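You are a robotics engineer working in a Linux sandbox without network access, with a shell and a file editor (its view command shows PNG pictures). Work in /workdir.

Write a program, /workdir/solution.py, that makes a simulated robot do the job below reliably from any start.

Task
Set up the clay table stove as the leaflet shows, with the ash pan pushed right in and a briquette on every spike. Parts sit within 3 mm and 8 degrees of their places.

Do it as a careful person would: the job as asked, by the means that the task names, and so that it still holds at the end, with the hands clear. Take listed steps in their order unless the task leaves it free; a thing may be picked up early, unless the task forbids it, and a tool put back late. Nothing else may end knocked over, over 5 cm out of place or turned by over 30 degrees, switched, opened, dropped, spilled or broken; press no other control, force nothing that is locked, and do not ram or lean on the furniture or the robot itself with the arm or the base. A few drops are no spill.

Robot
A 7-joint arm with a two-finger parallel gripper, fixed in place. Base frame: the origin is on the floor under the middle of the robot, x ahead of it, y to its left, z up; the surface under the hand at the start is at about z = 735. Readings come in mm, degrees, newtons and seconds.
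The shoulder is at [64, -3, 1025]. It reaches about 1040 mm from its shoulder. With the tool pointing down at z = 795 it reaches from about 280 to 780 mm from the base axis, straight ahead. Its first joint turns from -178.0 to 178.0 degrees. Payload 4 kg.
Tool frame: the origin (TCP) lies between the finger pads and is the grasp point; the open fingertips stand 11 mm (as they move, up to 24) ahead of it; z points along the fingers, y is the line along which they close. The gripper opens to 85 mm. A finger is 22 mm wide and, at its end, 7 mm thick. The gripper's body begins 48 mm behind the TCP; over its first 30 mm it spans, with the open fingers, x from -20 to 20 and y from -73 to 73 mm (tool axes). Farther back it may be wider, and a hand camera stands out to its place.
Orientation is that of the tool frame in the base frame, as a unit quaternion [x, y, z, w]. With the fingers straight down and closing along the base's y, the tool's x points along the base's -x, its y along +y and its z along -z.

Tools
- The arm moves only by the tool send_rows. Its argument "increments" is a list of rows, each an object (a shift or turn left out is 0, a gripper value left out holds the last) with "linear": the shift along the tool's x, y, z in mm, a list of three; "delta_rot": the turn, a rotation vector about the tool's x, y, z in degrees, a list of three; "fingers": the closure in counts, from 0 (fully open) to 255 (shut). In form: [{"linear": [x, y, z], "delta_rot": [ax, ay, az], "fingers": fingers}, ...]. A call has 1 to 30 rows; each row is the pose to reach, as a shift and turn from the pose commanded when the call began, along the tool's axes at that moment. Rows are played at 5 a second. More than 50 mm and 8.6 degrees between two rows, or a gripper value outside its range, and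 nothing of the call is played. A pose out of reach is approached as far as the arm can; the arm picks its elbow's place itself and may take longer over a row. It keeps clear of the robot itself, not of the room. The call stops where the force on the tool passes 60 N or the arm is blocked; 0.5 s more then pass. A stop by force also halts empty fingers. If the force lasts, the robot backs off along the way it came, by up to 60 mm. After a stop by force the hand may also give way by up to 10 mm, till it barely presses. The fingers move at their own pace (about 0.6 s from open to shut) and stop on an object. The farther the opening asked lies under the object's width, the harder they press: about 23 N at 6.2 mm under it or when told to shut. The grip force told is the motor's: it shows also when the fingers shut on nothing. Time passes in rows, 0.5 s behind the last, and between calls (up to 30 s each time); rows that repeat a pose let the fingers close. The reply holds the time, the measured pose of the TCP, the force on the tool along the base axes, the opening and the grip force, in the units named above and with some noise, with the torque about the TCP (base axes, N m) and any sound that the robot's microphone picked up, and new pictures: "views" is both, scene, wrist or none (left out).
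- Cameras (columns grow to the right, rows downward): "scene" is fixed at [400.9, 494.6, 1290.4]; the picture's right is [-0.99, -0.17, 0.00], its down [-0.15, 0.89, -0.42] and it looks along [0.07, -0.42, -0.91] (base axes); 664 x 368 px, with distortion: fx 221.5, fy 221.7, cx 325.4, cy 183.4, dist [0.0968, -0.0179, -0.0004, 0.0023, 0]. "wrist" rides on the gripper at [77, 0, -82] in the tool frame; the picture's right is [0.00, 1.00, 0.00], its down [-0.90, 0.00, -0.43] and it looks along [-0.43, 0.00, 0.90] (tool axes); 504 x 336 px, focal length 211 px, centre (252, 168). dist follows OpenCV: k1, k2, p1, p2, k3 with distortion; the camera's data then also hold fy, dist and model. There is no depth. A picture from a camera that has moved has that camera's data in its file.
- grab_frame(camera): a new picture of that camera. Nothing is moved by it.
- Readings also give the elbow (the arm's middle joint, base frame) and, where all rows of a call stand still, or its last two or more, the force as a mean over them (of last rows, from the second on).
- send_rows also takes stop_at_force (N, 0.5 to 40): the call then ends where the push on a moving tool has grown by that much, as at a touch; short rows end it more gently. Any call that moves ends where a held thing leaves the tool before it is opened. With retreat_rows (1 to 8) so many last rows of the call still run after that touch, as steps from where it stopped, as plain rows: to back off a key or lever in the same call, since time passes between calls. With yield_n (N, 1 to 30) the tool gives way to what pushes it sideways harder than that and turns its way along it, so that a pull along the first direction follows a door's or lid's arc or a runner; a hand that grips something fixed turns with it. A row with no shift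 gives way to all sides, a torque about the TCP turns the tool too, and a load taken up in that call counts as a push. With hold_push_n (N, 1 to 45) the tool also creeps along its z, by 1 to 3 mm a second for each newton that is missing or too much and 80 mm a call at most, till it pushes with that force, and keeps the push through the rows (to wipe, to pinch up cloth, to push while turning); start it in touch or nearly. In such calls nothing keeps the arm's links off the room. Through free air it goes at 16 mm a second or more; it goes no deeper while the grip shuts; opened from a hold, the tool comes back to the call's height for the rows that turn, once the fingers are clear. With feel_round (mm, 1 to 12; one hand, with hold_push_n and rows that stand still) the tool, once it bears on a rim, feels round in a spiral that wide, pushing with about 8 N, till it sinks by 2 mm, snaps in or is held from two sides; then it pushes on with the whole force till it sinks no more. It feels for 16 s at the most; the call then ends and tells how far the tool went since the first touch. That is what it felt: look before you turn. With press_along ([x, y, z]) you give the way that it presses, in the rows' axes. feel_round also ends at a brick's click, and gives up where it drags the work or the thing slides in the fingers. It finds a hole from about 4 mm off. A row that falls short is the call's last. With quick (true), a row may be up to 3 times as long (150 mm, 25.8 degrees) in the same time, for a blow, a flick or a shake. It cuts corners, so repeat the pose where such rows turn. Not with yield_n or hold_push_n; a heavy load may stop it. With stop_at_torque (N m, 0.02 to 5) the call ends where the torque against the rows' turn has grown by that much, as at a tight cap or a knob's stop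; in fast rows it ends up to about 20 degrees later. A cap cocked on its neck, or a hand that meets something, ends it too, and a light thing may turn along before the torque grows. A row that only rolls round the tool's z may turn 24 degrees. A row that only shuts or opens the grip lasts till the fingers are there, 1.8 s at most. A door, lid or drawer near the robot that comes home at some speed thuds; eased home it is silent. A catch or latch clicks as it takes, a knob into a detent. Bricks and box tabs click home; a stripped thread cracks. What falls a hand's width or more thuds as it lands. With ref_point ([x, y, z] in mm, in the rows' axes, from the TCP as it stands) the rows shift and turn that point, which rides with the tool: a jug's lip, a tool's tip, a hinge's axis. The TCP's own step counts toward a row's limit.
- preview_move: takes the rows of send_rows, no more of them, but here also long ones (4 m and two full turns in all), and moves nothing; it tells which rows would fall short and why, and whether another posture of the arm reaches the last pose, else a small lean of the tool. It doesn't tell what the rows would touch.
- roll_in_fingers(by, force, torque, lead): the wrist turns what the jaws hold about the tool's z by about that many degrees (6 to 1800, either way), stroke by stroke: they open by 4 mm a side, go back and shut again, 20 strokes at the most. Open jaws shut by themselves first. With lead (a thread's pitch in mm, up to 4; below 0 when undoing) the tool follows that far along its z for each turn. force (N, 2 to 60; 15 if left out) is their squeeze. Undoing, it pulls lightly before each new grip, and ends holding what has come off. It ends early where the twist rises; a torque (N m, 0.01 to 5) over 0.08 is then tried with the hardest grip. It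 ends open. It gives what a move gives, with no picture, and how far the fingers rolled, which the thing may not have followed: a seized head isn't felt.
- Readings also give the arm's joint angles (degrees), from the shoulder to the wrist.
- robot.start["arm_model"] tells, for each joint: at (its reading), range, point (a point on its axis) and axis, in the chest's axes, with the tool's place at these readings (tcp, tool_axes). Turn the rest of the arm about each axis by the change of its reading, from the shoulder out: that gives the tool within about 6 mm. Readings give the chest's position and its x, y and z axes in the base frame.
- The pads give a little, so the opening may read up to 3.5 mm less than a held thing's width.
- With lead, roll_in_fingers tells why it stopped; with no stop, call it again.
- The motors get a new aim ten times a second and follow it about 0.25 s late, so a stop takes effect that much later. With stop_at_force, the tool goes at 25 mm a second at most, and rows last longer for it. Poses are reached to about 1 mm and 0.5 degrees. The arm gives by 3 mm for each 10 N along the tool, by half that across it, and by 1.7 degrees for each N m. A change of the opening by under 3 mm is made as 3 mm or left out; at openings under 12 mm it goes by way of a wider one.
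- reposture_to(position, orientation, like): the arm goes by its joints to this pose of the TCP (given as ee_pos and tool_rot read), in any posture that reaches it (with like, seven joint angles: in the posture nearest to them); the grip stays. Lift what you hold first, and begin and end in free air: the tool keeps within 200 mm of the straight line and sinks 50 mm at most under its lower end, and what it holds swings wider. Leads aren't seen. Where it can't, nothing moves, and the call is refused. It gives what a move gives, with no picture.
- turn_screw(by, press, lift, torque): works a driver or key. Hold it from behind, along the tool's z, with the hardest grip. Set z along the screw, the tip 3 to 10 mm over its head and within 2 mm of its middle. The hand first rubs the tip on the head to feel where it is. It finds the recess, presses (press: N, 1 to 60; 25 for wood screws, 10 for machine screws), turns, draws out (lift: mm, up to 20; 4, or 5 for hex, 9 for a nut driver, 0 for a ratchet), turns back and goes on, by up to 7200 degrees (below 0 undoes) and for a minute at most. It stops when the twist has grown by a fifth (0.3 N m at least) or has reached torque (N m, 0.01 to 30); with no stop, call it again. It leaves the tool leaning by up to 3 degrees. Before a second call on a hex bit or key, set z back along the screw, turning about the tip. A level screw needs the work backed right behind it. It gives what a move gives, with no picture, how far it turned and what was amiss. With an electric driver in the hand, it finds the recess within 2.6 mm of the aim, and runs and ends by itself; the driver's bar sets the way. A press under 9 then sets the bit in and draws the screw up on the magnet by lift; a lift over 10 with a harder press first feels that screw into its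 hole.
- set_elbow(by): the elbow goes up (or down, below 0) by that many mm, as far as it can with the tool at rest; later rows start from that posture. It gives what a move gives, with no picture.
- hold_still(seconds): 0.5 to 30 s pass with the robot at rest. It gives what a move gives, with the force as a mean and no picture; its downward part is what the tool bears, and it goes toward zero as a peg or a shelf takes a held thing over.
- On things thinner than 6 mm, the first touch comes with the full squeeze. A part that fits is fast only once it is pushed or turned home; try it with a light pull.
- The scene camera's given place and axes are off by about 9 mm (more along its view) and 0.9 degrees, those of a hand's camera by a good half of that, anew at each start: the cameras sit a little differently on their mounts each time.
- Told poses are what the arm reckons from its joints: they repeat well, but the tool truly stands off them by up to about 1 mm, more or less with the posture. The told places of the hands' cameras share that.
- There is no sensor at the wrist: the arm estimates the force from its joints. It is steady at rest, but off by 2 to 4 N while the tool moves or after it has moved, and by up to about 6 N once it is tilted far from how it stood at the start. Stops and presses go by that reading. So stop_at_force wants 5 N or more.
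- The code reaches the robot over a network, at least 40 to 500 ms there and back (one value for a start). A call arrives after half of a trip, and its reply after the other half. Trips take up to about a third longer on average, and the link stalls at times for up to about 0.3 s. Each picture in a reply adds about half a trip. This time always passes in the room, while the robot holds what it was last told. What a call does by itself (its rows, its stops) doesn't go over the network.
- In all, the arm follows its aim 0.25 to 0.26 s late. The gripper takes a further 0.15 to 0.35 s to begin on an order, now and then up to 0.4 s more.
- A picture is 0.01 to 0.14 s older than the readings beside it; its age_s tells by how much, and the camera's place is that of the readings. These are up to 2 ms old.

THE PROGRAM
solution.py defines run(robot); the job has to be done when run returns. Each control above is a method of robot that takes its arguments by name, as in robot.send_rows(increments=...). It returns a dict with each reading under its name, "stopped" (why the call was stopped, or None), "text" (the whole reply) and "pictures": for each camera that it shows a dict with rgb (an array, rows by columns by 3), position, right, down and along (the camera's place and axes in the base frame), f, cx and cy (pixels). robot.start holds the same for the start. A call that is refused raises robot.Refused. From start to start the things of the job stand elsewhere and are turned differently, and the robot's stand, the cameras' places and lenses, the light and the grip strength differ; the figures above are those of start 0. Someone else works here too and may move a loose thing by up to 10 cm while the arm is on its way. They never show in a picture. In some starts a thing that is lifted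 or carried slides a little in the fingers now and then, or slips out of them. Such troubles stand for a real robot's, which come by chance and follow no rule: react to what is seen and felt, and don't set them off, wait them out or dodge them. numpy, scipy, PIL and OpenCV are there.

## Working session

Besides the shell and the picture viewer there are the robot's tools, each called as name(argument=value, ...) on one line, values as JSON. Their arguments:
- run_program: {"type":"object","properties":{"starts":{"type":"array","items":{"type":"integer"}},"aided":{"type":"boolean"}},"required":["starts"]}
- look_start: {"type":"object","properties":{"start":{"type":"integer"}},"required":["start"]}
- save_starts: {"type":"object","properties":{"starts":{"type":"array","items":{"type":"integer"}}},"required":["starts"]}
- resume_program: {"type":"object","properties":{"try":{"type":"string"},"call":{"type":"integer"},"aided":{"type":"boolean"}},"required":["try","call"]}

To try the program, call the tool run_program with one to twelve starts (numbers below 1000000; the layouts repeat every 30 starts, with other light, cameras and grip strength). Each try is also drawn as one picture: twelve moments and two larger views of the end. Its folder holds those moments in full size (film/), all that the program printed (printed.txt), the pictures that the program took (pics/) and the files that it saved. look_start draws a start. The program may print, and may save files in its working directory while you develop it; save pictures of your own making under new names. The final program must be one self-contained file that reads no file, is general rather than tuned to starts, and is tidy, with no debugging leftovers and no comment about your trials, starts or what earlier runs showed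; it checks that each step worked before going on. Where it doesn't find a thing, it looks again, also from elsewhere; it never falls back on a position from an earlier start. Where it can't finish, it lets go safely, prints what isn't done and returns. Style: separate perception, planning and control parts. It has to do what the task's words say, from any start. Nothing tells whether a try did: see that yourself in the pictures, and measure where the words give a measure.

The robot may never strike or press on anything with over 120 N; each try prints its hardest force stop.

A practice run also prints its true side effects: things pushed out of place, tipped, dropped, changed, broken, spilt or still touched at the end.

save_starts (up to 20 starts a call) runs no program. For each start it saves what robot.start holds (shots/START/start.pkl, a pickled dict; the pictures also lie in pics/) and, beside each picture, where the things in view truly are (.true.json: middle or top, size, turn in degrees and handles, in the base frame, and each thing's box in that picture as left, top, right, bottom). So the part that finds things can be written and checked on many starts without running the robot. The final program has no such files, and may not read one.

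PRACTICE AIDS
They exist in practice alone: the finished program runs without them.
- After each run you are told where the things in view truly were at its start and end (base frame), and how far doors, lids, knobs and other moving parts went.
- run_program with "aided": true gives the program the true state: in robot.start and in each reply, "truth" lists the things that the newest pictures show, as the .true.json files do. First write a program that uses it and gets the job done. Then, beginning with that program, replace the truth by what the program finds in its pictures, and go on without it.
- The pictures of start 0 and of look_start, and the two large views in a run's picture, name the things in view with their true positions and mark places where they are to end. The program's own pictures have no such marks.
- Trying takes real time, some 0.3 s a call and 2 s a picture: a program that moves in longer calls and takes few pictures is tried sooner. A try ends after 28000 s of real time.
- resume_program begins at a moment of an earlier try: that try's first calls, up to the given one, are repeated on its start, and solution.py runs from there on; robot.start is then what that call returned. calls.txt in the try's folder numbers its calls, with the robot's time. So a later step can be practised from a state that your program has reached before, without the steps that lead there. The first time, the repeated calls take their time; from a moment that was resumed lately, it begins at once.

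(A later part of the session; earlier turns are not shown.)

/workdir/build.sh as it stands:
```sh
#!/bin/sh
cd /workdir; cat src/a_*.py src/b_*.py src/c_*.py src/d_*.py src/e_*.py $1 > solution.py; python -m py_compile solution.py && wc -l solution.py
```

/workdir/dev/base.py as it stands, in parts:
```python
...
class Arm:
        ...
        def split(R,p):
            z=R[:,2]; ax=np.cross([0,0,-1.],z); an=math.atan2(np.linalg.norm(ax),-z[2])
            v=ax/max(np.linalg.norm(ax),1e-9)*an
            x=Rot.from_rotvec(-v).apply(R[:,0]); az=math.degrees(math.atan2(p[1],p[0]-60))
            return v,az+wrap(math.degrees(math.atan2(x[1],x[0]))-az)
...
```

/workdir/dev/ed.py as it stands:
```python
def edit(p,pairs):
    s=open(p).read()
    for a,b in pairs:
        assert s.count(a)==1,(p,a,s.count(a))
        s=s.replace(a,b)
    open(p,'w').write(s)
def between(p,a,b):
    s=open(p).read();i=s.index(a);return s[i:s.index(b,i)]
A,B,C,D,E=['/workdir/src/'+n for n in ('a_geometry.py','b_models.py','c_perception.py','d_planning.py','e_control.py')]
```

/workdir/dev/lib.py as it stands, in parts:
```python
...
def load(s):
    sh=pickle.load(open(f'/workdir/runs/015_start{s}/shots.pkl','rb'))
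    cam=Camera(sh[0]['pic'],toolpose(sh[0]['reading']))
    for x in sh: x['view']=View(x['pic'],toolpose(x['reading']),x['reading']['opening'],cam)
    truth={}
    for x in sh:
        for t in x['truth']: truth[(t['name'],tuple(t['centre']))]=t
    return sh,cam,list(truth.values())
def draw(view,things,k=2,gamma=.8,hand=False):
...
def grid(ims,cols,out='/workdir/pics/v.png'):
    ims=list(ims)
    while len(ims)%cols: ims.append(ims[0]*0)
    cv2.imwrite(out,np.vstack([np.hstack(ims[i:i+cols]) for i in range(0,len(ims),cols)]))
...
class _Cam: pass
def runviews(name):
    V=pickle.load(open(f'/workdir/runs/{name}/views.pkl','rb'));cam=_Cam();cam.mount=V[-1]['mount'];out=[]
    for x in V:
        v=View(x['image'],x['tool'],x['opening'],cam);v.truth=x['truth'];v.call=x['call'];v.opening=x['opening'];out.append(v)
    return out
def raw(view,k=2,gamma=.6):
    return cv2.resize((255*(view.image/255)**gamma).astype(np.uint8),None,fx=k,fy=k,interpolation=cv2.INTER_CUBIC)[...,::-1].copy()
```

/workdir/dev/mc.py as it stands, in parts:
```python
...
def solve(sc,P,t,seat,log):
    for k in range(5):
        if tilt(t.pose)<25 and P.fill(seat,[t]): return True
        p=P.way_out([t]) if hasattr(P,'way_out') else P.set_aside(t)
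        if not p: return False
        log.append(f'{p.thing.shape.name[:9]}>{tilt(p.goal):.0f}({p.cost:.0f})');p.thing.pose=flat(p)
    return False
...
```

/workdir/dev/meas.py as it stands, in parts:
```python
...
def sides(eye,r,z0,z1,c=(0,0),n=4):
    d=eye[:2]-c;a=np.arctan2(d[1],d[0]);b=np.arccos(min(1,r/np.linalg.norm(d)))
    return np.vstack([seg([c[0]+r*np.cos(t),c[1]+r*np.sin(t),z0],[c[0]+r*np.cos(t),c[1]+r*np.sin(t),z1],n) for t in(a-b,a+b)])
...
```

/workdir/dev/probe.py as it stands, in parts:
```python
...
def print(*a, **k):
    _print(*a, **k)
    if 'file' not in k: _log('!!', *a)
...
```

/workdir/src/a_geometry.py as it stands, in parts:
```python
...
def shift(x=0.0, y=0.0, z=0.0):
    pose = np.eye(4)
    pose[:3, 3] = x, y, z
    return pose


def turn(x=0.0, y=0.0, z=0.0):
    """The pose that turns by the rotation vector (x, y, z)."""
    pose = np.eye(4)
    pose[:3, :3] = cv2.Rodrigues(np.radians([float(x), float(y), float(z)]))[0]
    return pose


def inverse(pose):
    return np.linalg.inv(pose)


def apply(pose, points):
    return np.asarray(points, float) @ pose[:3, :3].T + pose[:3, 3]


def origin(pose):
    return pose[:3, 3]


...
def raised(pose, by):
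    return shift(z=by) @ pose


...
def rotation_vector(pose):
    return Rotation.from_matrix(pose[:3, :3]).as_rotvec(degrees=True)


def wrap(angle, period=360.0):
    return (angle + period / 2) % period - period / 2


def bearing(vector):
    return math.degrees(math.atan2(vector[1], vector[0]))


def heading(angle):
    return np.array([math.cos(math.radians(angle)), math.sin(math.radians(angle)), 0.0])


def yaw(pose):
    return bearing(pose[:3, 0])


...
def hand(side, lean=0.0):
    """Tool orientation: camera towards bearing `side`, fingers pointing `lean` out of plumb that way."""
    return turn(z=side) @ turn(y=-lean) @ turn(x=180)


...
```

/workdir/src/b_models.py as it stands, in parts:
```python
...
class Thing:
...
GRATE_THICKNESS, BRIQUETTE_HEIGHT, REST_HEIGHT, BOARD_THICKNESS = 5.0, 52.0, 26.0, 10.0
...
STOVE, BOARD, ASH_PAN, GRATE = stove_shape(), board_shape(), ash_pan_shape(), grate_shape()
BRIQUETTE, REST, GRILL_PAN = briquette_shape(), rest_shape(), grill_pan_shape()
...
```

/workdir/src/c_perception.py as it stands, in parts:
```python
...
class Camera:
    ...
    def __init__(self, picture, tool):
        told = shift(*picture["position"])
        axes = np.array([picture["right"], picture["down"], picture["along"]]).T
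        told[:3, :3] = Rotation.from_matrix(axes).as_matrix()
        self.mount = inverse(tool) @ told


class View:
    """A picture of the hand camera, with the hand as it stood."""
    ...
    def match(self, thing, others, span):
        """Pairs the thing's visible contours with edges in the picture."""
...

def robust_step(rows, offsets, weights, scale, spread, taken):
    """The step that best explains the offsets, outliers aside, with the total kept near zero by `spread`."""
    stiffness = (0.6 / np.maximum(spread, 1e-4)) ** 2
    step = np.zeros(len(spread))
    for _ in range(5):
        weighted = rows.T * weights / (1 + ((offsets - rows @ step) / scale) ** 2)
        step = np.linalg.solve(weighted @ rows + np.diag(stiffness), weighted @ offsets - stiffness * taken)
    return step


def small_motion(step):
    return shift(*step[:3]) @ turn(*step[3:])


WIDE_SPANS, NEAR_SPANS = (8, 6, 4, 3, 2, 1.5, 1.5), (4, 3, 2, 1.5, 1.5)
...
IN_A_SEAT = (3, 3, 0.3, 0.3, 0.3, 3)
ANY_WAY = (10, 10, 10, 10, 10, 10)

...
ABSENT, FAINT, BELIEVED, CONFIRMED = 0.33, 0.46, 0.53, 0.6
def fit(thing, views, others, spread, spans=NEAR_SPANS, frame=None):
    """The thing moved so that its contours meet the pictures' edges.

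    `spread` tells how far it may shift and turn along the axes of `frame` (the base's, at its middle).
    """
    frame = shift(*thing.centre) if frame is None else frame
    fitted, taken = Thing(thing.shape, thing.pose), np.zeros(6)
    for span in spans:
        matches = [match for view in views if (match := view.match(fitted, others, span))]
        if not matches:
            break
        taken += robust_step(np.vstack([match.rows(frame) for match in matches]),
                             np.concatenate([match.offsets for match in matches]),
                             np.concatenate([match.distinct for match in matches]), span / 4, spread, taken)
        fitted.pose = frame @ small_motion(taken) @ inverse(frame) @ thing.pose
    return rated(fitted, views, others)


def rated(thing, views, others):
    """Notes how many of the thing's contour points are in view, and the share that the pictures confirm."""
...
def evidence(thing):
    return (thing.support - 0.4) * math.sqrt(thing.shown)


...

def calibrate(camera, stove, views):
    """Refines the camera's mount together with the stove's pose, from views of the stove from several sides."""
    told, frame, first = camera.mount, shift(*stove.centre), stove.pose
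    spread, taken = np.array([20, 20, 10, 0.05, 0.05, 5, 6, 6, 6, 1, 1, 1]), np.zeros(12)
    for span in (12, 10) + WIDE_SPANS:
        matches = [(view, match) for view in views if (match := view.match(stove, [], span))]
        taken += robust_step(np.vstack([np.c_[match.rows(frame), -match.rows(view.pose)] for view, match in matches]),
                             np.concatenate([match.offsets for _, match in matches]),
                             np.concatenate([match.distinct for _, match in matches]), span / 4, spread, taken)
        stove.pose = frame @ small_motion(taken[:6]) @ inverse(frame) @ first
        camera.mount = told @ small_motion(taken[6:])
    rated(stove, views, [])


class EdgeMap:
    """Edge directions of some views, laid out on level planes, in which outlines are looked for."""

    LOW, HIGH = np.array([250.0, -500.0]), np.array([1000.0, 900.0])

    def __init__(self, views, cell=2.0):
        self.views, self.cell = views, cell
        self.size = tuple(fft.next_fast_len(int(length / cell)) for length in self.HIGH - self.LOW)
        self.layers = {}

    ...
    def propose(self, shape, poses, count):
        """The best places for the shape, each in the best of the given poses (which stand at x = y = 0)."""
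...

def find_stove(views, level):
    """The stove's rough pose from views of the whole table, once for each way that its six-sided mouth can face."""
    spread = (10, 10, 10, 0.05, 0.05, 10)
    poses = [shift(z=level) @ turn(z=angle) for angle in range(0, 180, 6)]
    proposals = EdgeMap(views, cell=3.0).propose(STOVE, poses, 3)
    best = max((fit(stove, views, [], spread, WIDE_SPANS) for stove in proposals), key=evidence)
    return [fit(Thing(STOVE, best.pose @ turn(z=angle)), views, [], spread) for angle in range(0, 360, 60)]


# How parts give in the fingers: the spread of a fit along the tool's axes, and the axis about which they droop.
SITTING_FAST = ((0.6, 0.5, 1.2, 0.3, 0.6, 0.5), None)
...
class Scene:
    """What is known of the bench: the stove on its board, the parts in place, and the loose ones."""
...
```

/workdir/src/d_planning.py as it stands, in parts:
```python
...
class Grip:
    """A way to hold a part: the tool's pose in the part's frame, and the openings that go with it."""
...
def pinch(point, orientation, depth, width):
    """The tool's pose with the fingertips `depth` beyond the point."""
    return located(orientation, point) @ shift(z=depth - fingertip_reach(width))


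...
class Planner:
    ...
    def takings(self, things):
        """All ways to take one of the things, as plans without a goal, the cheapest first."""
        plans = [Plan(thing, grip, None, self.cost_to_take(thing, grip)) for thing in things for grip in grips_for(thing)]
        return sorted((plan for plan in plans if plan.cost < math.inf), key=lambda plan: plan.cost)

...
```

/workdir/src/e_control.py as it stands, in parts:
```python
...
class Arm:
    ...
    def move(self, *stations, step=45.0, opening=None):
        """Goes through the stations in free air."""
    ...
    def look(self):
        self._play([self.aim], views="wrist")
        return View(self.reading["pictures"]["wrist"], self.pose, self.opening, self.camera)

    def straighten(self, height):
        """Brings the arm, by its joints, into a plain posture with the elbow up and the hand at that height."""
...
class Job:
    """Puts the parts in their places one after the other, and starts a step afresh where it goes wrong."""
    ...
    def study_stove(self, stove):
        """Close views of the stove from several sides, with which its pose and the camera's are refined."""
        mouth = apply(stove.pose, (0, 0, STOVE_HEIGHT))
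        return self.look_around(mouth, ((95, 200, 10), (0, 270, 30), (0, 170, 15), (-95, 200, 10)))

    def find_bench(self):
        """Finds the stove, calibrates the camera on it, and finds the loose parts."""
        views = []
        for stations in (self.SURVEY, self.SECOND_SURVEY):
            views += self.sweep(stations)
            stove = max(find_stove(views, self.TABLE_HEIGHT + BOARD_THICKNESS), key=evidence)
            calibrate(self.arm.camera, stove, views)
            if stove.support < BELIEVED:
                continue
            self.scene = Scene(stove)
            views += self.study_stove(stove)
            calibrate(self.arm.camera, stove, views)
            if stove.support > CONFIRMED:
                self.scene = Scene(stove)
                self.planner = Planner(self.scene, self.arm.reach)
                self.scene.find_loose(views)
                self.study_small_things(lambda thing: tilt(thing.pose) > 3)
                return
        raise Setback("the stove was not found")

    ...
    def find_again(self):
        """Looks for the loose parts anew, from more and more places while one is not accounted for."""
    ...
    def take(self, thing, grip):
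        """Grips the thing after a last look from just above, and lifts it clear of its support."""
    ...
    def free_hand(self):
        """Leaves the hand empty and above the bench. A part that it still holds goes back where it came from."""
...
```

```bash
cd /workdir/dev; cat > pan1.py <<'EOF'
from lib import *
import re
def cases(pat='02[1-9]*'):
    for d in sorted(glob.glob('/workdir/runs/'+pat)):
        log=open(d+'/log.txt').read()
        ids=[int(i) for i in re.findall(r'in hand v(\d+) grill',log)]
        if ids:
            V=runviews(d.split('/')[-1])
            for i in ids[:8]:
                t=[t for t in V[i].truth if t['name']=='domed grill pan']
                if t: yield d[-11:],i,V[i],t[0]
if __name__=='__main__':
    C=list(cases());pickle.dump([(d,i,dict(rgb=v.image,f=v.focal,cx=v.middle[0]+.5,cy=v.middle[1]+.5),v.hand.pose,v.opening,v.camera.mount,t,[x for x in v.truth if x['name']=='clay table stove']) for d,i,v,t in C],open('/workdir/dev/pan_cases.pkl','wb'))
    for d,i,v,t in C: print(d,i,v.opening,apply(inverse(v.hand.pose),t['centre']),t['tilt'],t['yaw'])
    print(C[0][3])
    sel=[c for c in C if (c[0],c[1]) in [(c[0],min(x[1] for x in C if x[0]==c[0]))]]
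    grid([raw(c[2],1.2,.8) for c in sel if c[0] in('024_start47','021_start37','024_start46','021_start32')],2)
EOF
./py pan1.py
```

```text
021_start31 64 6.7 [  1.55 116.41  45.75] 5 -89.0
021_start31 65 6.7 [  1.8  116.08  46.08] 1 -89.0
021_start32 81 6.1 [  -0.13 -117.84   32.31] 1 -90.0
021_start32 82 6.1 [   0.14 -117.78   32.2 ] 0 -90.0
021_start34 62 6.0 [  0.92 118.43  33.9 ] 2 -89.0
021_start34 63 6.0 [  0.66 118.36  33.91] 0 -90.0
021_start37 62 6.0 [ -0.88 118.1   32.94] 2 89.0
021_start37 63 6.0 [ -0.65 118.61  32.76] 0 90.0
021_start39 84 4.0 [   8.08 -116.83   31.61] 1 -93.0
021_start39 85 4.0 [   7.91 -116.41   30.78] 0 -92.0
021_start39 90 5.9 [ -1.6  118.28  32.01] 2 -90.0
021_start39 91 5.9 [ -0.91 118.24  32.56] 1 -90.0
021_start40 64 5.9 [  0.89 117.1   33.37] 2 91.0
021_start40 65 5.9 [  1.2  116.9   33.68] 0 90.0
022_start42 139 7.1 [  0.35 116.24  45.67] 5 -89.0
022_start42 140 8.0 [ -0.71 113.94  52.76] 2 -90.0
022_start42 141 9.2 [ -0.27 111.16  60.84] 4 -90.0
022_start44 146 6.1 [ -0.69 118.15  33.08] 2 -90.0
022_start44 147 6.1 [ -0.51 118.08  33.53] 0 -90.0
023_start62 211 5.9 [ -0.63 117.76  33.8 ] 2 -91.0
023_start62 212 5.9 [ -0.57 117.4   33.96] 0 -91.0
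023_start69 136 4.0 [   6.78 -117.11   31.97] 2 -93.0
023_start69 137 4.0 [   7.22 -118.1    32.08] 2 -93.0
023_start69 142 6.0 [  0.5  117.69  32.32] 2 -90.0
023_start69 143 6.0 [  0.6  117.41  32.89] 1 -90.0
024_start43 162 4.1 [   6.72 -116.61   32.98] 2 -92.0
024_start43 163 4.1 [   7.17 -117.     33.24] 0 -92.0
024_start43 168 5.9 [ -0.31 118.02  33.5 ] 1 -90.0
024_start43 169 5.9 [  0.14 118.03  33.69] 1 -90.0
024_start46 189 7.6 [ -1.17 114.1   56.24] 8 -90.0
024_start46 190 6.8 [  0.51 116.09  49.57] 5 -89.0
024_start46 191 8.4 [  0.11 109.77  66.54] 8 -89.0
024_start46 196 7.6 [ -1.13 116.5   41.15] 5 -91.0
024_start46 197 8.0 [ -1.09 115.43  42.46] 0 -90.0
024_start46 202 7.6 [ -0.55 116.8   39.84] 5 -91.0
024_start46 203 7.6 [ -0.51 116.56  40.93] 0 -90.0
024_start46 208 7.6 [  0.61 116.51  40.89] 5 -90.0
024_start47 136 4.0 [   8.26 -115.94   33.09] 2 -92.0
024_start47 137 4.0 [   8.2  -116.29   33.05] 0 -92.0
024_start47 142 5.9 [ -1.44 117.91  34.19] 2 -91.0
024_start47 143 5.9 [ -0.96 118.51  34.1 ] 1 -90.0
{'name': 'domed grill pan', 'centre': [723.0, 294.0, 907.0], 'size': [290.0, 252.0, 60.0], 'yaw': -89.0, 'tilt': 5, 'foot_top_z': [861.0, 953.0]}
```

View /workdir/pics/v.png

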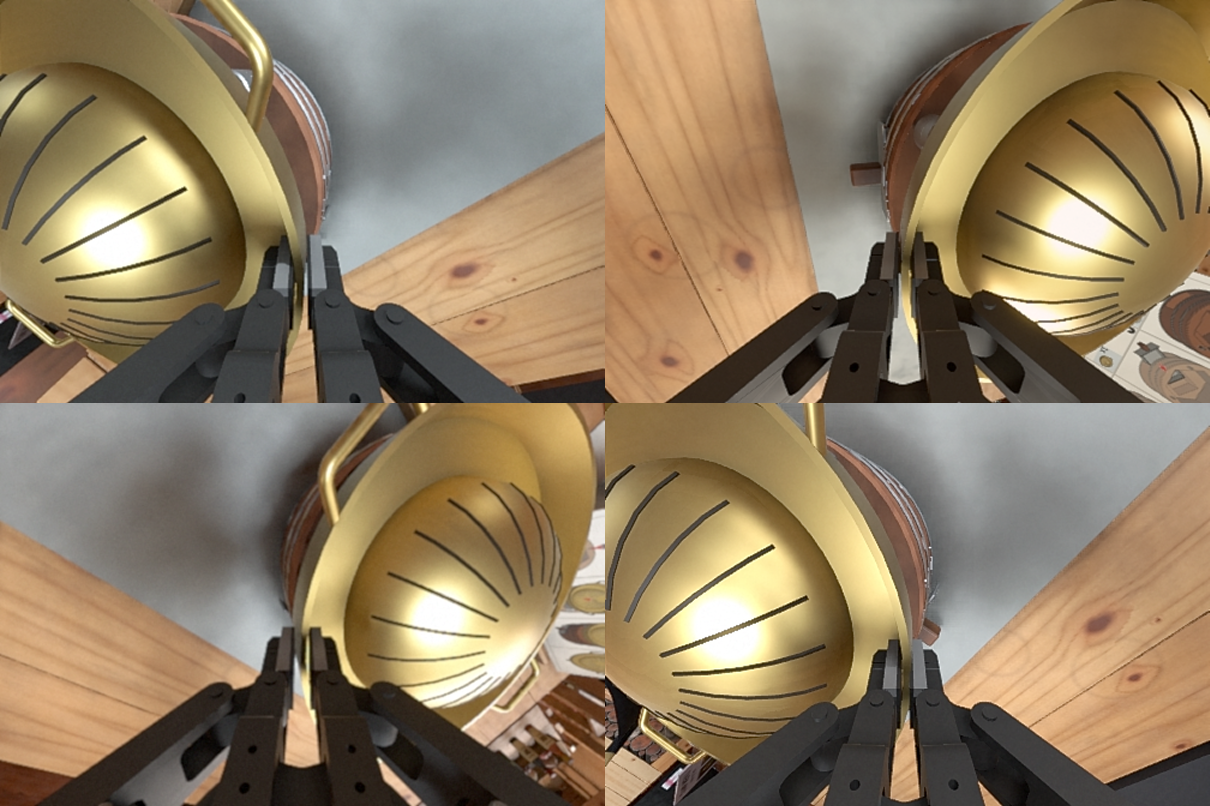

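```bash
cd /workdir/dev; cat > /tmp/t4.py <<'EOF'
from lib import *
C=pickle.load(open('pan_cases.pkl','rb'))
for d,i,im,tool,op,mount,t,st in C:
    tip=apply(tool,(0,0,24));a=wrap(bearing(tip-t['centre'])-t['yaw'],180);n=wrap(bearing(tool[:3,1])-t['yaw'],180)
    print(d,i,op,'contact angle %.1f normal %.1f'%(a,n), 'z %.1f'%apply(inverse(tool),t['centre'])[2])
EOF
./py /tmp/t4.py | awk '!s[$1 int($3)]++'
```

```text
021_start31 64 6.7 contact angle 44.6 normal 43.8 z 45.7
021_start32 81 6.1 contact angle -44.8 normal -44.8 z 32.3
021_start34 62 6.0 contact angle 44.1 normal 43.6 z 33.9
021_start37 62 6.0 contact angle -89.8 normal -89.4 z 32.9
021_start39 84 4.0 contact angle -59.9 normal -55.8 z 31.6
021_start39 90 5.9 contact angle 44.7 normal 45.5 z 32.0
021_start40 64 5.9 contact angle 44.3 normal 43.8 z 33.4
022_start42 139 7.1 contact angle 44.3 normal 44.1 z 45.7
022_start42 140 8.0 contact angle 44.5 normal 44.6 z 52.8
022_start42 141 9.2 contact angle 44.3 normal 44.2 z 60.8
022_start44 146 6.1 contact angle 90.0 normal -89.7 z 33.1
023_start62 211 5.9 contact angle -89.4 normal -89.1 z 33.8
023_start69 136 4.0 contact angle -59.3 normal -55.9 z 32.0
023_start69 142 6.0 contact angle 45.4 normal 45.2 z 32.3
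024_start43 162 4.1 contact angle -60.0 normal -56.7 z 33.0
024_start43 168 5.9 contact angle 44.9 normal 45.0 z 33.5
024_start46 189 7.6 contact angle 44.8 normal 45.1 z 56.2
024_start46 190 6.8 contact angle 44.5 normal 44.2 z 49.6
024_start46 191 8.4 contact angle 44.3 normal 44.5 z 66.5
024_start47 136 4.0 contact angle -60.9 normal -56.7 z 33.1
024_start47 142 5.9 contact angle 45.0 normal 45.7 z 34.2
```

```bash
cd /workdir; cat > dev/exp_pan.py <<'EOF'

def run(robot):
    job = Job(robot); arm = job.arm
    arm.straighten(1075); job.find_bench()
    def state(tag):
        arm.look(); t = [t for t in arm.reading['truth'] if 'grill' in t['name']][0]
        print(tag, 'w', arm.opening, 'F', arm.reading['finger_force'], np.round(apply(inverse(arm.pose), t['centre']), 1), 'tilt', t['tilt'], 'f', arm.reading['contact_force'], arm.reading['wrist_torque'])
    pan = [t for t in job.scene.loose if t.shape is GRILL_PAN][0]
    base = min(job.planner.takings([pan]), key=lambda p: p.cost).grip
    a0 = round(bearing(base.tool[:3, 3]) / 45) * 45
    way = 1 if (turn(z=-a0) @ base.tool)[1, 0] > 0 else -1
    for angle, slope, step in ((a0, 15, 45), (a0 + 11.25, 15, 45), (a0 + 11.25, 15, 15), (a0, 15, 15)):
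        o = turn(z=angle) @ turn(y=slope) @ hand(90 * way)
        grip = Grip(pinch(116 * heading(angle) + [0, 0, 4], o, 0, 4), 4, 17, 17, along_fingers=True)
        job.take(pan, grip); print('grip', angle, slope, step)
        p0 = raised(arm.aim, -30)
        state('lifted 30')
        arm.move(raised(p0, 120), step=step); state('lifted 120')
        arm.move(raised(p0, 230), shift(0, -200, 230) @ p0, step=step); state('carried')
        arm.move(raised(p0, 230), raised(p0, 120), step=step); state('back')
        job.free_hand()
        job.find_again(); pan = [t for t in job.scene.loose if t.shape is GRILL_PAN][0]
EOF
./build.sh dev/exp_pan.py
```

```text
1690 solution.py
```

run_program(starts=[46,42], aided=true)

```text
start 46: the program crashed; ended at 102 s after 37 calls; force stops 0; side effects: none; picture: runs/025_start46/film.png
truly, at the start (base frame, mm): ash pan middle [490.0, 161.0, 760.0], turned 0.0 degrees; spiked grate middle [652.0, 109.0, 776.0], turned -60.0 degrees; short charcoal briquette middle [455.0, -42.0, 771.0], turned -32.0 degrees; short charcoal briquette middle [545.0, -46.0, 771.0], turned -79.0 degrees; short charcoal briquette middle [615.0, -46.0, 771.0], turned -68.0 degrees; short charcoal briquette middle [685.0, -46.0, 771.0], turned -57.0 degrees; short charcoal briquette middle [470.0, 24.0, 771.0], turned -46.0 degrees; short charcoal briquette middle [538.0, 19.0, 771.0], turned -35.0 degrees; pan rest middle [381.0, 579.0, 748.0], turned 128.0 degrees; pan rest middle [434.0, 482.0, 758.0], turned -144.0 degrees; pan rest middle [372.0, 196.0, 748.0], turned 76.0 degrees; domed grill pan middle [588.0, 649.0, 775.0], turned 0.0 degrees
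truly, at the end (base frame, mm): ash pan middle [490.0, 161.0, 760.0], turned 0.0 degrees; spiked grate middle [652.0, 109.0, 776.0], turned -60.0 degrees; short charcoal briquette middle [455.0, -42.0, 771.0], turned -32.0 degrees; short charcoal briquette middle [545.0, -46.0, 771.0], turned -79.0 degrees; short charcoal briquette middle [615.0, -46.0, 771.0], turned -68.0 degrees; short charcoal briquette middle [685.0, -46.0, 771.0], turned -57.0 degrees; short charcoal briquette middle [470.0, 24.0, 771.0], turned -46.0 degrees; short charcoal briquette middle [538.0, 19.0, 771.0], turned -35.0 degrees; pan rest middle [381.0, 579.0, 748.0], turned 128.0 degrees; pan rest middle [434.0, 482.0, 758.0], turned -144.0 degrees; pan rest middle [372.0, 196.0, 748.0], turned 76.0 degrees; domed grill pan middle [588.0, 649.0, 775.0], turned 0.0 degrees
Traceback (most recent call last):
  File "solution.py", line 1672, in run
    arm.straighten(1075); job.find_bench()
                          ~~~~~~~~~~~~~~^^
  File "solution.py", line 1394, in find_bench
    raise Setback("the stove was not found")
<run_path>.Setback: the stove was not found

start 42: the program crashed; ended at 104 s after 39 calls; force stops 0; side effects: none; picture: runs/025_start42/film.png
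truly, at the start (base frame, mm): ash pan middle [540.0, 11.0, 760.0], turned 0.0 degrees; spiked grate middle [702.0, -41.0, 776.0], turned -60.0 degrees; short charcoal briquette middle [495.0, -196.0, 771.0], turned -54.0 degrees; short charcoal briquette middle [595.0, -196.0, 771.0], turned -79.0 degrees; short charcoal briquette middle [665.0, -196.0, 771.0], turned -68.0 degrees; short charcoal briquette middle [770.0, -208.0, 771.0], turned -174.0 degrees; short charcoal briquette middle [520.0, -126.0, 771.0], turned -46.0 degrees; short charcoal briquette middle [588.0, -131.0, 771.0], turned -35.0 degrees; pan rest middle [508.0, 384.0, 758.0], turned -90.0 degrees; pan rest middle [534.0, 340.0, 758.0], turned 130.0 degrees; pan rest middle [508.0, 272.0, 758.0], turned -90.0 degrees; domed grill pan middle [638.0, 499.0, 775.0], turned 0.0 degrees
truly, at the end (base frame, mm): ash pan middle [540.0, 11.0, 760.0], turned 0.0 degrees; spiked grate middle [702.0, -41.0, 776.0], turned -60.0 degrees; short charcoal briquette middle [495.0, -196.0, 771.0], turned -54.0 degrees; short charcoal briquette middle [595.0, -196.0, 771.0], turned -79.0 degrees; short charcoal briquette middle [665.0, -196.0, 771.0], turned -68.0 degrees; short charcoal briquette middle [770.0, -208.0, 771.0], turned -174.0 degrees; short charcoal briquette middle [520.0, -126.0, 771.0], turned -46.0 degrees; short charcoal briquette middle [588.0, -131.0, 771.0], turned -35.0 degrees; pan rest middle [491.0, 391.0, 758.0], turned -107.0 degrees; pan rest middle [534.0, 340.0, 758.0], turned 130.0 degrees; pan rest middle [508.0, 272.0, 758.0], turned -90.0 degrees; domed grill pan middle [599.0, 349.0, 840.0], turned 22.0 degrees; clay table stove middle [672.0, 194.0, 801.0],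 turned -90.0 degrees; stove kit board middle [640.0, 194.0, 748.0], turned -90.0 degrees
grip -135 15 45
lifted 30 w 6.0 F 23.4 [  -0.7 -117.7   32.6] tilt 2 f [-0.8, -1.3, -4.6] [-0.19, 0.41, -0.18]
lifted 120 w 6.0 F 23.7 [  -0.4 -118.    32.4] tilt 2 f [-1.5, 0.6, -4.6] [-0.62, 0.32, -0.35]
Traceback (most recent call last):
  File "solution.py", line 1687, in run
    arm.move(raised(p0, 230), shift(0, -200, 230) @ p0, step=step); state('carried')
    ~~~~~~~~^^^^^^^^^^^^^^^^^^^^^^^^^^^^^^^^^^^^^^^^^^^^^^^^^^^^^^
  File "solution.py", line 1238, in move
    raise Setback(f"a move was stopped ({self.reading['stopped']})")
<run_path>.Setback: a move was stopped (stopped in row 12: the held thing left the tool; the commanded pose is now the measured one)
```

```bash
cd /workdir; ls runs/025_start46/pics | head -8; ls runs/025_start46/pics | wc -l; cat runs/025_start46/pics/$(ls runs/025_start46/pics | grep "wrist.json" | sed -n 2p) | head -c 900; echo; cat runs/025_start46/calls.txt | tr '\n' ';'; head -4 runs/024_start46/log.txt; grep -h "found (v9\|found (v1[0-9])" runs/02[0-4]*/log.txt | awk '!s[$0]++' | sed 's/.*sup//' | tr '\n' ' '
```

```text
000_scene.json
000_scene.png
000_wrist.json
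000_wrist.png
004_wrist.json
004_wrist.png
007_wrist.json
007_wrist.png
36
{"position": [529.2, -131.1, 1109.5], "right": [-1.0, 0.0025, 0.0003], "down": [0.0025, 0.9999, 0.0123], "along": [-0.0002, 0.0123, -0.9999], "f": 210.9, "cx": 252.0, "cy": 168.0, "age_s": 0.128}
1 8.4 s reposture_to;2 12.7 s send_rows;3 13.7 s send_rows;4 16.5 s send_rows;5 17.6 s send_rows;6 24.8 s send_rows;7 27.1 s send_rows;8 28.2 s send_rows;9 30.0 s send_rows;10 35.3 s reposture_to;11 40.7 s send_rows;12 41.7 s send_rows;13 44.3 s send_rows;14 45.4 s send_rows;15 48.0 s send_rows;16 49.0 s send_rows;17 52.8 s send_rows;18 53.8 s send_rows;19 59.0 s send_rows;20 60.0 s send_rows;21 62.0 s send_rows;22 63.1 s send_rows;23 68.3 s send_rows;24 69.3 s send_rows;25 76.5 s send_rows;26 78.5 s send_rows;27 79.5 s send_rows;28 83.7 s send_rows;29 84.8 s send_rows;30 87.6 s send_rows;31 88.6 s send_rows;32 91.8 s send_rows;33 92.9 s send_rows;34 95.7 s send_rows;35 96.7 s send_rows;36 100.9 s send_rows;37 101.9 s send_rows;[   8.4 c1] straightened [-15.2, 25.8, 1.2, 69.0, -0.9, 73.4, 0.8]
[  35.6 c10] straightened [-17.9, 25.8, -1.0, 68.9, 0.4, 73.4, -0.2]
[  69.2 c24] found (v9) stove [622.1 344.  801.1] tilt 0.0 yaw 0.1 sup 0.67/1422 
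      grill pan [587.7 649.1 773.5] tilt 0.1 yaw -0.0 sup 0.76/1033 
 0.75/1497   0.75/1497   0.75/1497   0.80/1533   0.77/1494   0.80/1598   0.80/1598   0.80/1583   0.83/1619   0.83/1619   0.84/1475   0.76/1489   0.78/1496   0.79/1552   0.79/1556   0.81/1605   0.81/1621   0.82/1639   0.80/1499   0.80/1499   0.80/1499   0.69/1591   0.69/1591   0.69/1591   0.79/1570   0.79/1570   0.79/1570   0.81/1451   0.81/1451   0.81/1451   0.68/1598   0.68/1598   0.82/1448   0.82/1448   0.71/1582   0.71/1582   0.79/1742   0.79/1742   0.79/1742   0.66/1601   0.66/1601   0.66/1601   0.81/1459   0.81/1459   0.81/1459   0.67/1422   0.67/1422   0.83/1686   0.83/1686   0.83/1686  
```

```bash
cd /workdir/dev; cat >> lib.py <<'EOF'
import json
def picviews(run):
    fs=sorted(glob.glob(f'/workdir/runs/{run}/pics/*_wrist.json'));P=[]
    for f in fs:
        j=json.load(open(f));j['rgb']=cv2.imread(f[:-5]+'.png')[...,::-1].copy();P.append(j)
    s=run.split('start')[1]
    def told(j):
        p=shift(*j['position']);p[:3,:3]=Rotation.from_matrix(np.array([j['right'],j['down'],j['along']]).T).as_matrix();return p
    m=shift(77,0,-82);m[:3,:3]=Rotation.from_matrix(np.array([[0,1,0],[-.9026,0,-.4305],[-.4305,0,.9026]]).T).as_matrix()
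    cam=_Cam();cam.mount=m
    return [View(j,told(j)@inverse(m),85,cam) for j in P[1:]],cam
EOF
cat > /tmp/t5.py <<'EOF'
from lib import *
V,cam=picviews('025_start46');print(len(V),[round(v.grain,1) for v in V]);m0=cam.mount.copy()
ways=find_stove(V[:6],745)
for w in ways: print(origin(w.pose),round(yaw(w.pose),1),round(w.support,3),w.shown,round(evidence(w),1))
st=max(ways,key=evidence);calibrate(cam,st,V[:6]);print('cal',origin(st.pose),yaw(st.pose),st.support,origin(inverse(m0)@cam.mount))
calibrate(cam,st,V[:10]);print('cal',origin(st.pose),yaw(st.pose),st.support,origin(inverse(m0)@cam.mount))
print([round(rated(Thing(STOVE,st.pose),[v],[]).support,2) for v in V])
grid([draw(v,[st],1.2) for v in V[6:10]],2)
EOF
./py /tmp/t5.py
```

```text
16 [1.0, 1.1, 1.1, 1.1, 1.1, 1.2, 1.0, 1.1, 1.0, 1.0, 1.1, 1.1, 1.0, 0.9, 0.9, 1.0]
[620.04 346.05 734.27] 0.2 0.661 490 5.8
[620.06 345.98 734.34] 60.2 0.516 490 2.6
[620.07 346.08 734.29] 120.2 0.562 495 3.6
[620.06 345.99 734.35] -179.9 0.599 470 4.3
[620.08 346.08 734.31] -119.8 0.563 497 3.6
[620.04 346.   734.31] -60.0 0.528 474 2.8
cal [619.32 337.66 734.97] -0.008200335003807164 0.7150070607265552 [-2.16  8.76  0.29]
cal [621.26 342.78 743.94] 0.10701921826093085 0.7033253881801791 [-0.24  4.28 -8.48]
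[0.0, 0.0, 0.0, 0.7, 0.7, 0.0, 0.7, 0.7, 0.73, 0.69, 0.0, 0.76, 0.77, 0.54, 0.0, 0.0]
```

View /workdir/pics/v.png

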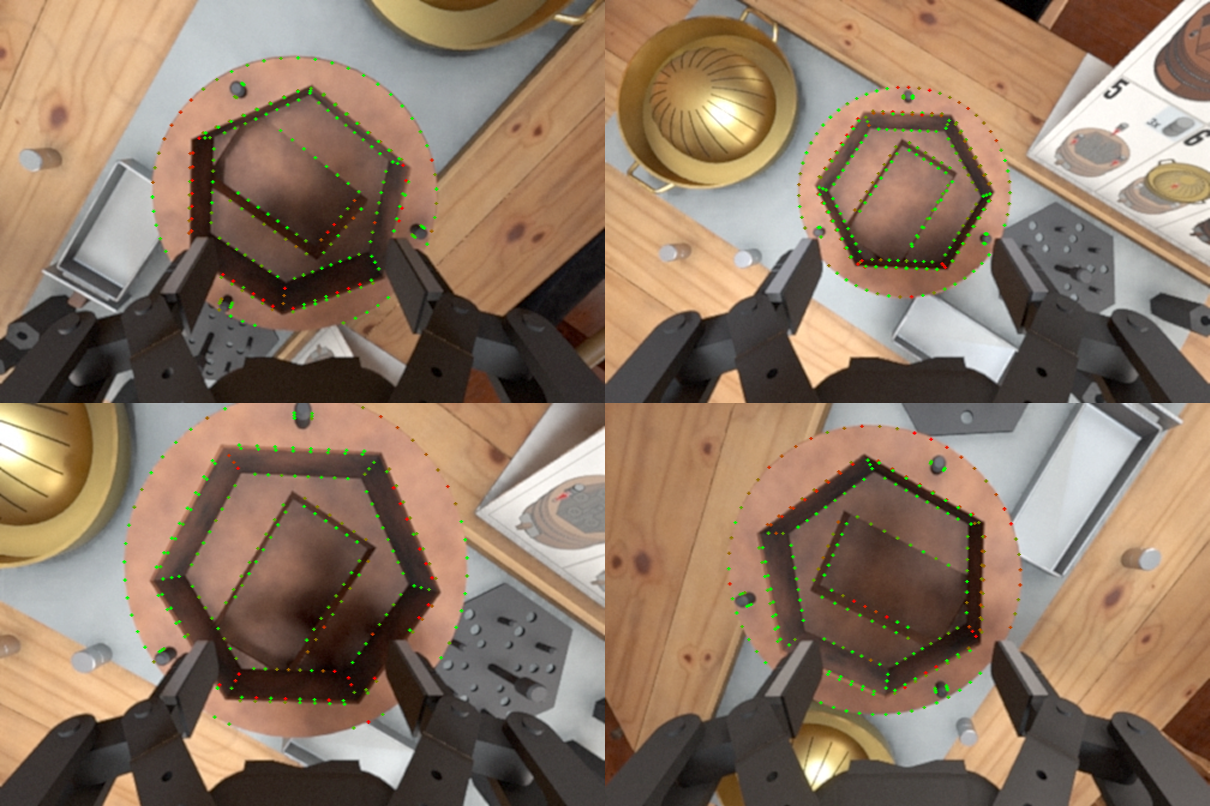

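```bash
cd /workdir/dev; cat > cal1.py <<'EOF'
from lib import *
def flow(V,cam):
    st=max(find_stove(V[:6],745),key=evidence);calibrate(cam,st,V[:6]);a=st.support
    calibrate(cam,st,V[:10]);return st,a
if __name__=='__main__':
    rng=np.random.default_rng(int(sys.argv[2]))
    V,cam=picviews(sys.argv[1]);m0=cam.mount.copy();s=float(sys.argv[3])
    for k in range(int(sys.argv[4])):
        cam.mount=m0@shift(*rng.normal(0,s,3))@turn(*rng.normal(0,s/12,3));t0=time.time()
        st,a=flow(V,cam)
        print(f'{a:.2f} {st.support:.3f}',origin(st.pose),round(yaw(st.pose),1),origin(inverse(m0)@cam.mount),rotation_vector(inverse(m0)@cam.mount),f'{time.time()-t0:.0f}s',flush=True)
EOF
(./py cal1.py 025_start46 0 0.15 10 > /tmp/a.txt & ./py cal1.py 025_start46 1 3 10 > /tmp/b.txt; wait); cat /tmp/a.txt; echo; cat /tmp/b.txt; ./py - <<'EOF'
from lib import *
m=shift(77,0,-82);m[:3,:3]=Rotation.from_matrix(np.array([[0,1,0],[-.9026,0,-.4305],[-.4305,0,.9026]]).T).as_matrix()
for d in sorted(glob.glob('/workdir/runs/02[0-4]*')):
    V=pickle.load(open(d+'/views.pkl','rb'));a=inverse(V[0]['mount'])@V[-1]['mount'];print(d[-11:],origin(a),rotation_vector(a),origin(inverse(m)@V[0]['mount']),rotation_vector(inverse(m)@V[0]['mount']))
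EOF
```

```text
0.72 0.704 [621.26 342.78 743.95] 0.1 [-0.26  4.28 -8.49] [0.16 0.29 0.07] 1s
0.71 0.702 [621.26 342.77 743.94] 0.1 [-0.26  4.27 -8.46] [0.16 0.29 0.07] 1s
0.71 0.704 [621.27 342.77 743.91] 0.1 [-0.26  4.25 -8.44] [0.16 0.29 0.07] 1s
0.72 0.703 [621.26 342.78 743.94] 0.1 [-0.26  4.27 -8.47] [0.16 0.29 0.07] 1s
0.72 0.703 [621.26 342.77 743.94] 0.1 [-0.25  4.28 -8.47] [0.16 0.29 0.07] 1s
0.72 0.704 [621.27 342.78 743.93] 0.1 [-0.25  4.27 -8.46] [0.16 0.29 0.07] 1s
0.71 0.703 [621.26 342.78 743.93] 0.1 [-0.26  4.27 -8.47] [0.16 0.29 0.07] 1s
0.72 0.702 [621.26 342.77 743.94] 0.1 [-0.27  4.27 -8.46] [0.16 0.29 0.07] 1s
0.72 0.703 [621.26 342.77 743.91] 0.1 [-0.26  4.26 -8.45] [0.16 0.29 0.07] 1s
0.72 0.703 [621.26 342.77 743.96] 0.1 [-0.26  4.28 -8.47] [0.16 0.29 0.07] 1s

0.69 0.702 [621.29 342.73 743.87] 0.1 [-0.29  4.2  -8.39] [0.15 0.3  0.08] 1s
0.71 0.703 [621.27 342.78 743.95] 0.1 [-0.26  4.28 -8.48] [0.16 0.29 0.08] 1s
0.71 0.703 [621.27 342.79 743.94] 0.1 [-0.24  4.29 -8.47] [0.16 0.29 0.08] 1s
0.70 0.700 [621.33 342.75 743.99] 0.1 [-0.29  4.28 -8.5 ] [0.16 0.3  0.06] 1s
0.63 0.402 [608.69 341.66 775.8 ] 0.8 [-11.39   4.4  -40.61] [-0.21  0.38 -0.66] 1s
0.62 0.319 [625.93 352.2  725.25] -0.1 [15.64 -4.68  8.09] [ 0.27 -1.41 -0.05] 1s
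0.66 0.701 [621.26 342.78 743.86] 0.1 [-0.28  4.22 -8.39] [0.15 0.3  0.08] 1s
0.64 0.703 [621.26 342.79 743.89] 0.1 [-0.25  4.24 -8.44] [0.15 0.29 0.08] 1s
0.71 0.702 [621.27 342.77 743.96] 0.1 [-0.26  4.28 -8.48] [0.16 0.29 0.07] 1s
0.71 0.704 [621.25 342.78 743.79] 0.1 [-0.24  4.21 -8.33] [0.15 0.29 0.08] 1s
020_start31 [-6.94 -0.1   3.42] [0.23 0.53 0.22] [ 1.   -0.03  0.54] [-0.03 -0.04  0.01]
020_start32 [ 0.69 -0.29  1.19] [-0.32 -0.29  0.23] [ 0.9  -0.53  0.19] [ 0.04 -0.06 -0.02]
020_start36 [-1.55  0.07 -3.38] [-0.24  0.08 -0.18] [0.84 0.72 0.95] [0.05 0.07 0.01]
020_start37 [ 1.96 -2.08 -9.19] [-0.32  0.14  0.31] [-0.9   0.73  1.02] [-0.09  0.02  0.07]
020_start38 [ 3.79 -0.47  6.45] [0.43 0.17 0.17] [ 1.   -0.58  0.06] [ 0.01 -0.06  0.02]
020_start39 [-1.11  3.91 -3.15] [-0.13 -0.53  0.2 ] [-0.48 -0.4   0.14] [-0.   -0.03 -0.01]
020_start50 [ 2.77 -1.12  1.  ] [-0.08  0.03  0.06] [0.15 0.67 0.6 ] [0.02 0.01 0.04]
020_start55 [-0.02  3.83 -1.17] [0.21 0.06 0.07] [-0.66  0.87  0.97] [-0.08  0.06  0.06]
021_start31 [-6.71 -0.63  2.8 ] [0.11 0.41 0.14] [ 1.   -0.03  0.54] [-0.03 -0.04  0.01]
021_start32 [ 0.83 -1.29  2.58] [-0.52 -0.31  0.14] [ 0.9  -0.53  0.19] [ 0.04 -0.06 -0.02]
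021_start34 [ 0.58  0.55 -0.32] [-0.55  0.09 -0.17] [0.1  1.04 0.83] [ 0.11  0.07 -0.02]
021_start37 [ 2.17 -1.78 -8.19] [-0.23  0.09  0.34] [-0.9   0.73  1.02] [-0.09  0.02  0.07]
021_start39 [-1.19  3.76 -3.74] [-0.19 -0.51  0.1 ] [-0.48 -0.4   0.14] [-0.   -0.03 -0.01]
021_start40 [ 3.51 -2.59 -5.42] [-0.07 -0.53  0.16] [-1.14 -0.54  0.34] [0.05 0.   0.05]
022_start42 [-0.15  2.64 -6.51] [-0.45  0.26 -0.34] [-0.9   0.01  0.67] [ 0.03  0.04 -0.02]
022_start43 [-0.33  2.98 -2.46] [0.26 0.22 0.23] [ 0.2  -0.72 -0.34] [ 0.07  0.01 -0.  ]
022_start44 [ 3.16  0.75 -8.11] [-0.11 -0.13 -0.5 ] [-1.15  0.18  0.47] [-0.01 -0.04 -0.01]
022_start45 [ 2.04  7.13 -2.64] [ 0.18 -0.38 -0.11] [-1.06 -1.38  0.72] [ 0.02  0.11 -0.01]
023_start43 [-0.49  2.95 -1.95] [0.28 0.23 0.16] [ 0.2  -0.72 -0.34] [ 0.07  0.01 -0.  ]
023_start45 [ 1.72  7.11 -3.09] [ 0.14 -0.31  0.01] [-1.06 -1.38  0.72] [ 0.02  0.11 -0.01]
023_start62 [ 3.04 -0.78  5.27] [0.41 0.19 0.03] [ 0.9  -0.89  0.02] [-0.   -0.03 -0.06]
023_start69 [-1.66 -5.04 -2.19] [-0.61  0.35  0.3 ] [1.55 0.23 0.44] [ 0.09 -0.05  0.02]
024_start43 [-0.47  2.4  -2.45] [0.16 0.23 0.25] [ 0.2  -0.72 -0.34] [ 0.07  0.01 -0.  ]
024_start45 [ 2.14  7.52 -2.88] [ 0.22 -0.4  -0.06] [-1.06 -1.38  0.72] [ 0.02  0.11 -0.01]
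024_start46 [ 0.6   4.4  -9.49] [-0.05  0.33  0.11] [-0.7  -0.4   0.37] [ 0.12 -0.08 -0.03]
024_start47 [ 1.64 -1.57 -4.88] [ 0.15  0.2  -0.1 ] [-1.2  -0.14 -0.02] [0.04 0.06 0.08]
```

```bash
cd /workdir/dev; cat > /tmp/e5.py <<'EOF'
from ed import *
edit(C,[(between(C,'def calibrate(','class EdgeMap'),
'''def calibrate(camera, stove, views):
    """Refines the camera's mount together with the stove's pose, from views of the stove from several sides."""
    frame, spread = shift(*stove.centre), np.array([20, 20, 10, 0.05, 0.05, 5, 6, 6, 6, 1, 1, 1])

    def assume(taken):
        camera.mount = camera.told @ small_motion(taken[6:])
        return Thing(STOVE, frame @ small_motion(taken[:6]) @ inverse(frame) @ stove.pose)

    def refined(taken):
        for span in (12, 10, 8, *WIDE_SPANS):
            guess = assume(taken)
            pairs = [(match, view.pose) for view in views if (match := view.match(guess, [], span))]
            rows = [np.c_[match.rows(frame), -match.rows(eye)] for match, eye in pairs]
            if rows:
                taken = taken + robust_step(rows, [match for match, _ in pairs], span, spread * (1.5 / span) ** 2, taken)
        return taken

    starts = [np.zeros(12), *(side * 7 * np.eye(12)[axis] for axis in (6, 7, 8) for side in (1, -1))]
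    best = max(map(refined, starts), key=lambda taken: evidence(rated(assume(taken), views, [])))
    return rated(assume(best), views, [])


'''),
(between(C,'def robust_step','def small_motion'),
'''def robust_step(rows, matches, span, spread, taken):
    """The step that best explains the matches, outliers aside, with the total kept near zero by `spread`."""
    rows, stiffness = np.vstack(rows), (0.6 / np.maximum(spread, 1e-4)) ** 2
    offsets = np.concatenate([match.offsets for match in matches])
    weights = np.concatenate([match.distinct for match in matches])
    step = np.zeros(len(spread))
    for _ in range(5):
        weighted = rows.T * weights / (1 + (4 * (offsets - rows @ step) / span) ** 2)
        step = np.linalg.solve(weighted @ rows + np.diag(stiffness), weighted @ offsets - stiffness * taken)
    return step


'''),
(between(C,'        taken += robust_step(np.vstack([match.rows(frame)','        fitted.pose ='),
'''        taken += robust_step([match.rows(frame) for match in matches], matches, span, spread, taken)
'''),
('''        self.mount = inverse(tool) @ told
''','''        self.told = self.mount = inverse(tool) @ told
'''),
(between(C,'def find_stove(','# How parts give'),
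'''def facings(stove, views):
    """The stove, fitted once for each way that its six-sided mouth can face."""
    return [fit(turned_on_foot(stove, angle), views, [], UPRIGHT_ANYWHERE) for angle in range(0, 360, 60)]


def find_stove(views, level):
    """The stove's rough pose from views of the whole table, in all its facings."""
    poses = [shift(z=level) @ turn(z=angle) for angle in range(0, 180, 6)]
    proposals = EdgeMap(views, cell=3.0).propose(STOVE, poses, 3)
    fits = [fit(stove, views, [], UPRIGHT_ANYWHERE, WIDE_SPANS) for stove in proposals]
    return facings(max(fits, key=evidence), views)


'''.replace('turned_on_foot(stove, angle)','Thing(STOVE, stove.pose @ turn(z=angle))')),
('''ANY_WAY = (10''','''UPRIGHT_ANYWHERE = (10, 10, 10, 0.05, 0.05, 10)
ANY_WAY = (10'''),
])
edit(E,[(between(E,'            stove = max(find_stove(views, self.TABLE','                self.scene = Scene(stove)\n                self.planner'),
'''            stove = max(find_stove(views, self.TABLE_HEIGHT + BOARD_THICKNESS), key=evidence)
            self.scene = Scene(stove)
            views += self.study_stove(stove)
            stove = max(facings(calibrate(self.arm.camera, stove, views), views), key=evidence)
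            stove = calibrate(self.arm.camera, stove, views)
            if stove.support > BELIEVED:
''')])
EOF
./py /tmp/e5.py; cat > cal1.py <<'EOF'
from lib import *
rng=np.random.default_rng(0)
for run in sys.argv[1:]:
    V=runviews(run)[:10];cam=V[0].camera;m0=cam.mount.copy();o=[];t0=time.time();P=[]
    for k in range(6):
        cam.told=cam.mount=m0@shift(*rng.normal(0,1,3)*[5,5,8])@turn(*rng.normal(0,.5,3))
        st=max(find_stove(V[:6],745),key=evidence);a=st.support;y=yaw(st.pose)
        st=calibrate(cam,st,V);b=st.support;st=calibrate(cam,max(facings(st,V),key=evidence),V)
        o.append(f'{a:.2f}{"*"*(abs(y)>9)}/{b:.2f}/{st.support:.2f}');P.append(np.r_[origin(st.pose),yaw(st.pose)])
    print(run,*o,np.mean(P,0),np.ptp(P,axis=0),f'{(time.time()-t0)/6:.0f}s',flush=True)
EOF
(./py cal1.py 024_start46 024_start43 023_start62 021_start31 021_start40 > /tmp/a.txt & ./py cal1.py 024_start45 021_start37 022_start44 021_start39 020_start50 > /tmp/b.txt; wait); cat /tmp/a.txt /tmp/b.txt
```

```text
024_start46 0.69/0.67/0.68 0.65/0.67/0.67 0.64/0.67/0.67 0.65/0.68/0.68 0.68/0.67/0.67 0.68/0.67/0.67 [622.   343.97 745.33   0.09] [0.03 0.08 0.28 0.01] 3s
024_start43 0.42/0.66/0.66 0.42/0.66/0.66 0.49/0.66/0.66 0.51/0.66/0.66 0.49/0.66/0.66 0.46/0.36/0.66 [621.74 193.7  745.39  -0.02] [0.1  0.05 0.13 0.01] 4s
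023_start62 0.58/0.71/0.71 0.57/0.71/0.71 0.49/0.71/0.71 0.64/0.71/0.71 0.64/0.71/0.71 0.57/0.71/0.71 [721.92 244.04 744.62  -0.09] [0.03 0.05 0.17 0.01] 4s
021_start31 0.77/0.78/0.78 0.59/0.78/0.78 0.64/0.78/0.78 0.75/0.78/0.78 0.63/0.78/0.78 0.72/0.78/0.78 [721.56 294.22 745.44  -0.03] [0.05 0.04 0.13 0.  ] 4s
021_start40 0.66/0.82/0.82 0.64/0.82/0.82 0.56/0.82/0.82 0.57/0.82/0.82 0.62/0.82/0.82 0.61/0.82/0.82 [622.65 193.83 745.51  -0.18] [0.05 0.03 0.14 0.  ] 4s
024_start45 0.83/0.81/0.81 0.73/0.81/0.81 0.74/0.81/0.81 0.73/0.81/0.81 0.79/0.81/0.81 0.80/0.81/0.81 [621.95 344.29 744.76   0.03] [0.04 0.06 0.11 0.01] 3s
021_start37 0.52/0.80/0.80 0.52/0.80/0.81 0.62/0.81/0.81 0.60/0.81/0.81 0.31*/0.34/0.33 0.58/0.46/0.80 [612.43 257.26 744.74   7.54] [ 56.74 378.73   3.05  45.5 ] 3s
022_start44 0.54/0.79/0.79 0.51/0.79/0.79 0.56/0.79/0.79 0.56/0.79/0.79 0.60/0.79/0.79 0.59/0.79/0.79 [621.96 194.1  744.49   0.12] [0.02 0.02 0.13 0.  ] 4s
021_start39 0.62/0.81/0.81 0.35*/0.35/0.37 0.50/0.81/0.81 0.54/0.81/0.81 0.54/0.81/0.81 0.57/0.81/0.81 [614.93 197.33 741.89   4.92] [ 43.79 316.35  12.79  28.14] 3s
020_start50 0.68/0.83/0.84 0.71/0.84/0.84 0.61/0.84/0.84 0.63/0.84/0.84 0.73/0.84/0.84 0.73/0.83/0.84 [672.13 344.28 745.28   0.09] [0.1  0.04 0.32 0.01] 3s
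```

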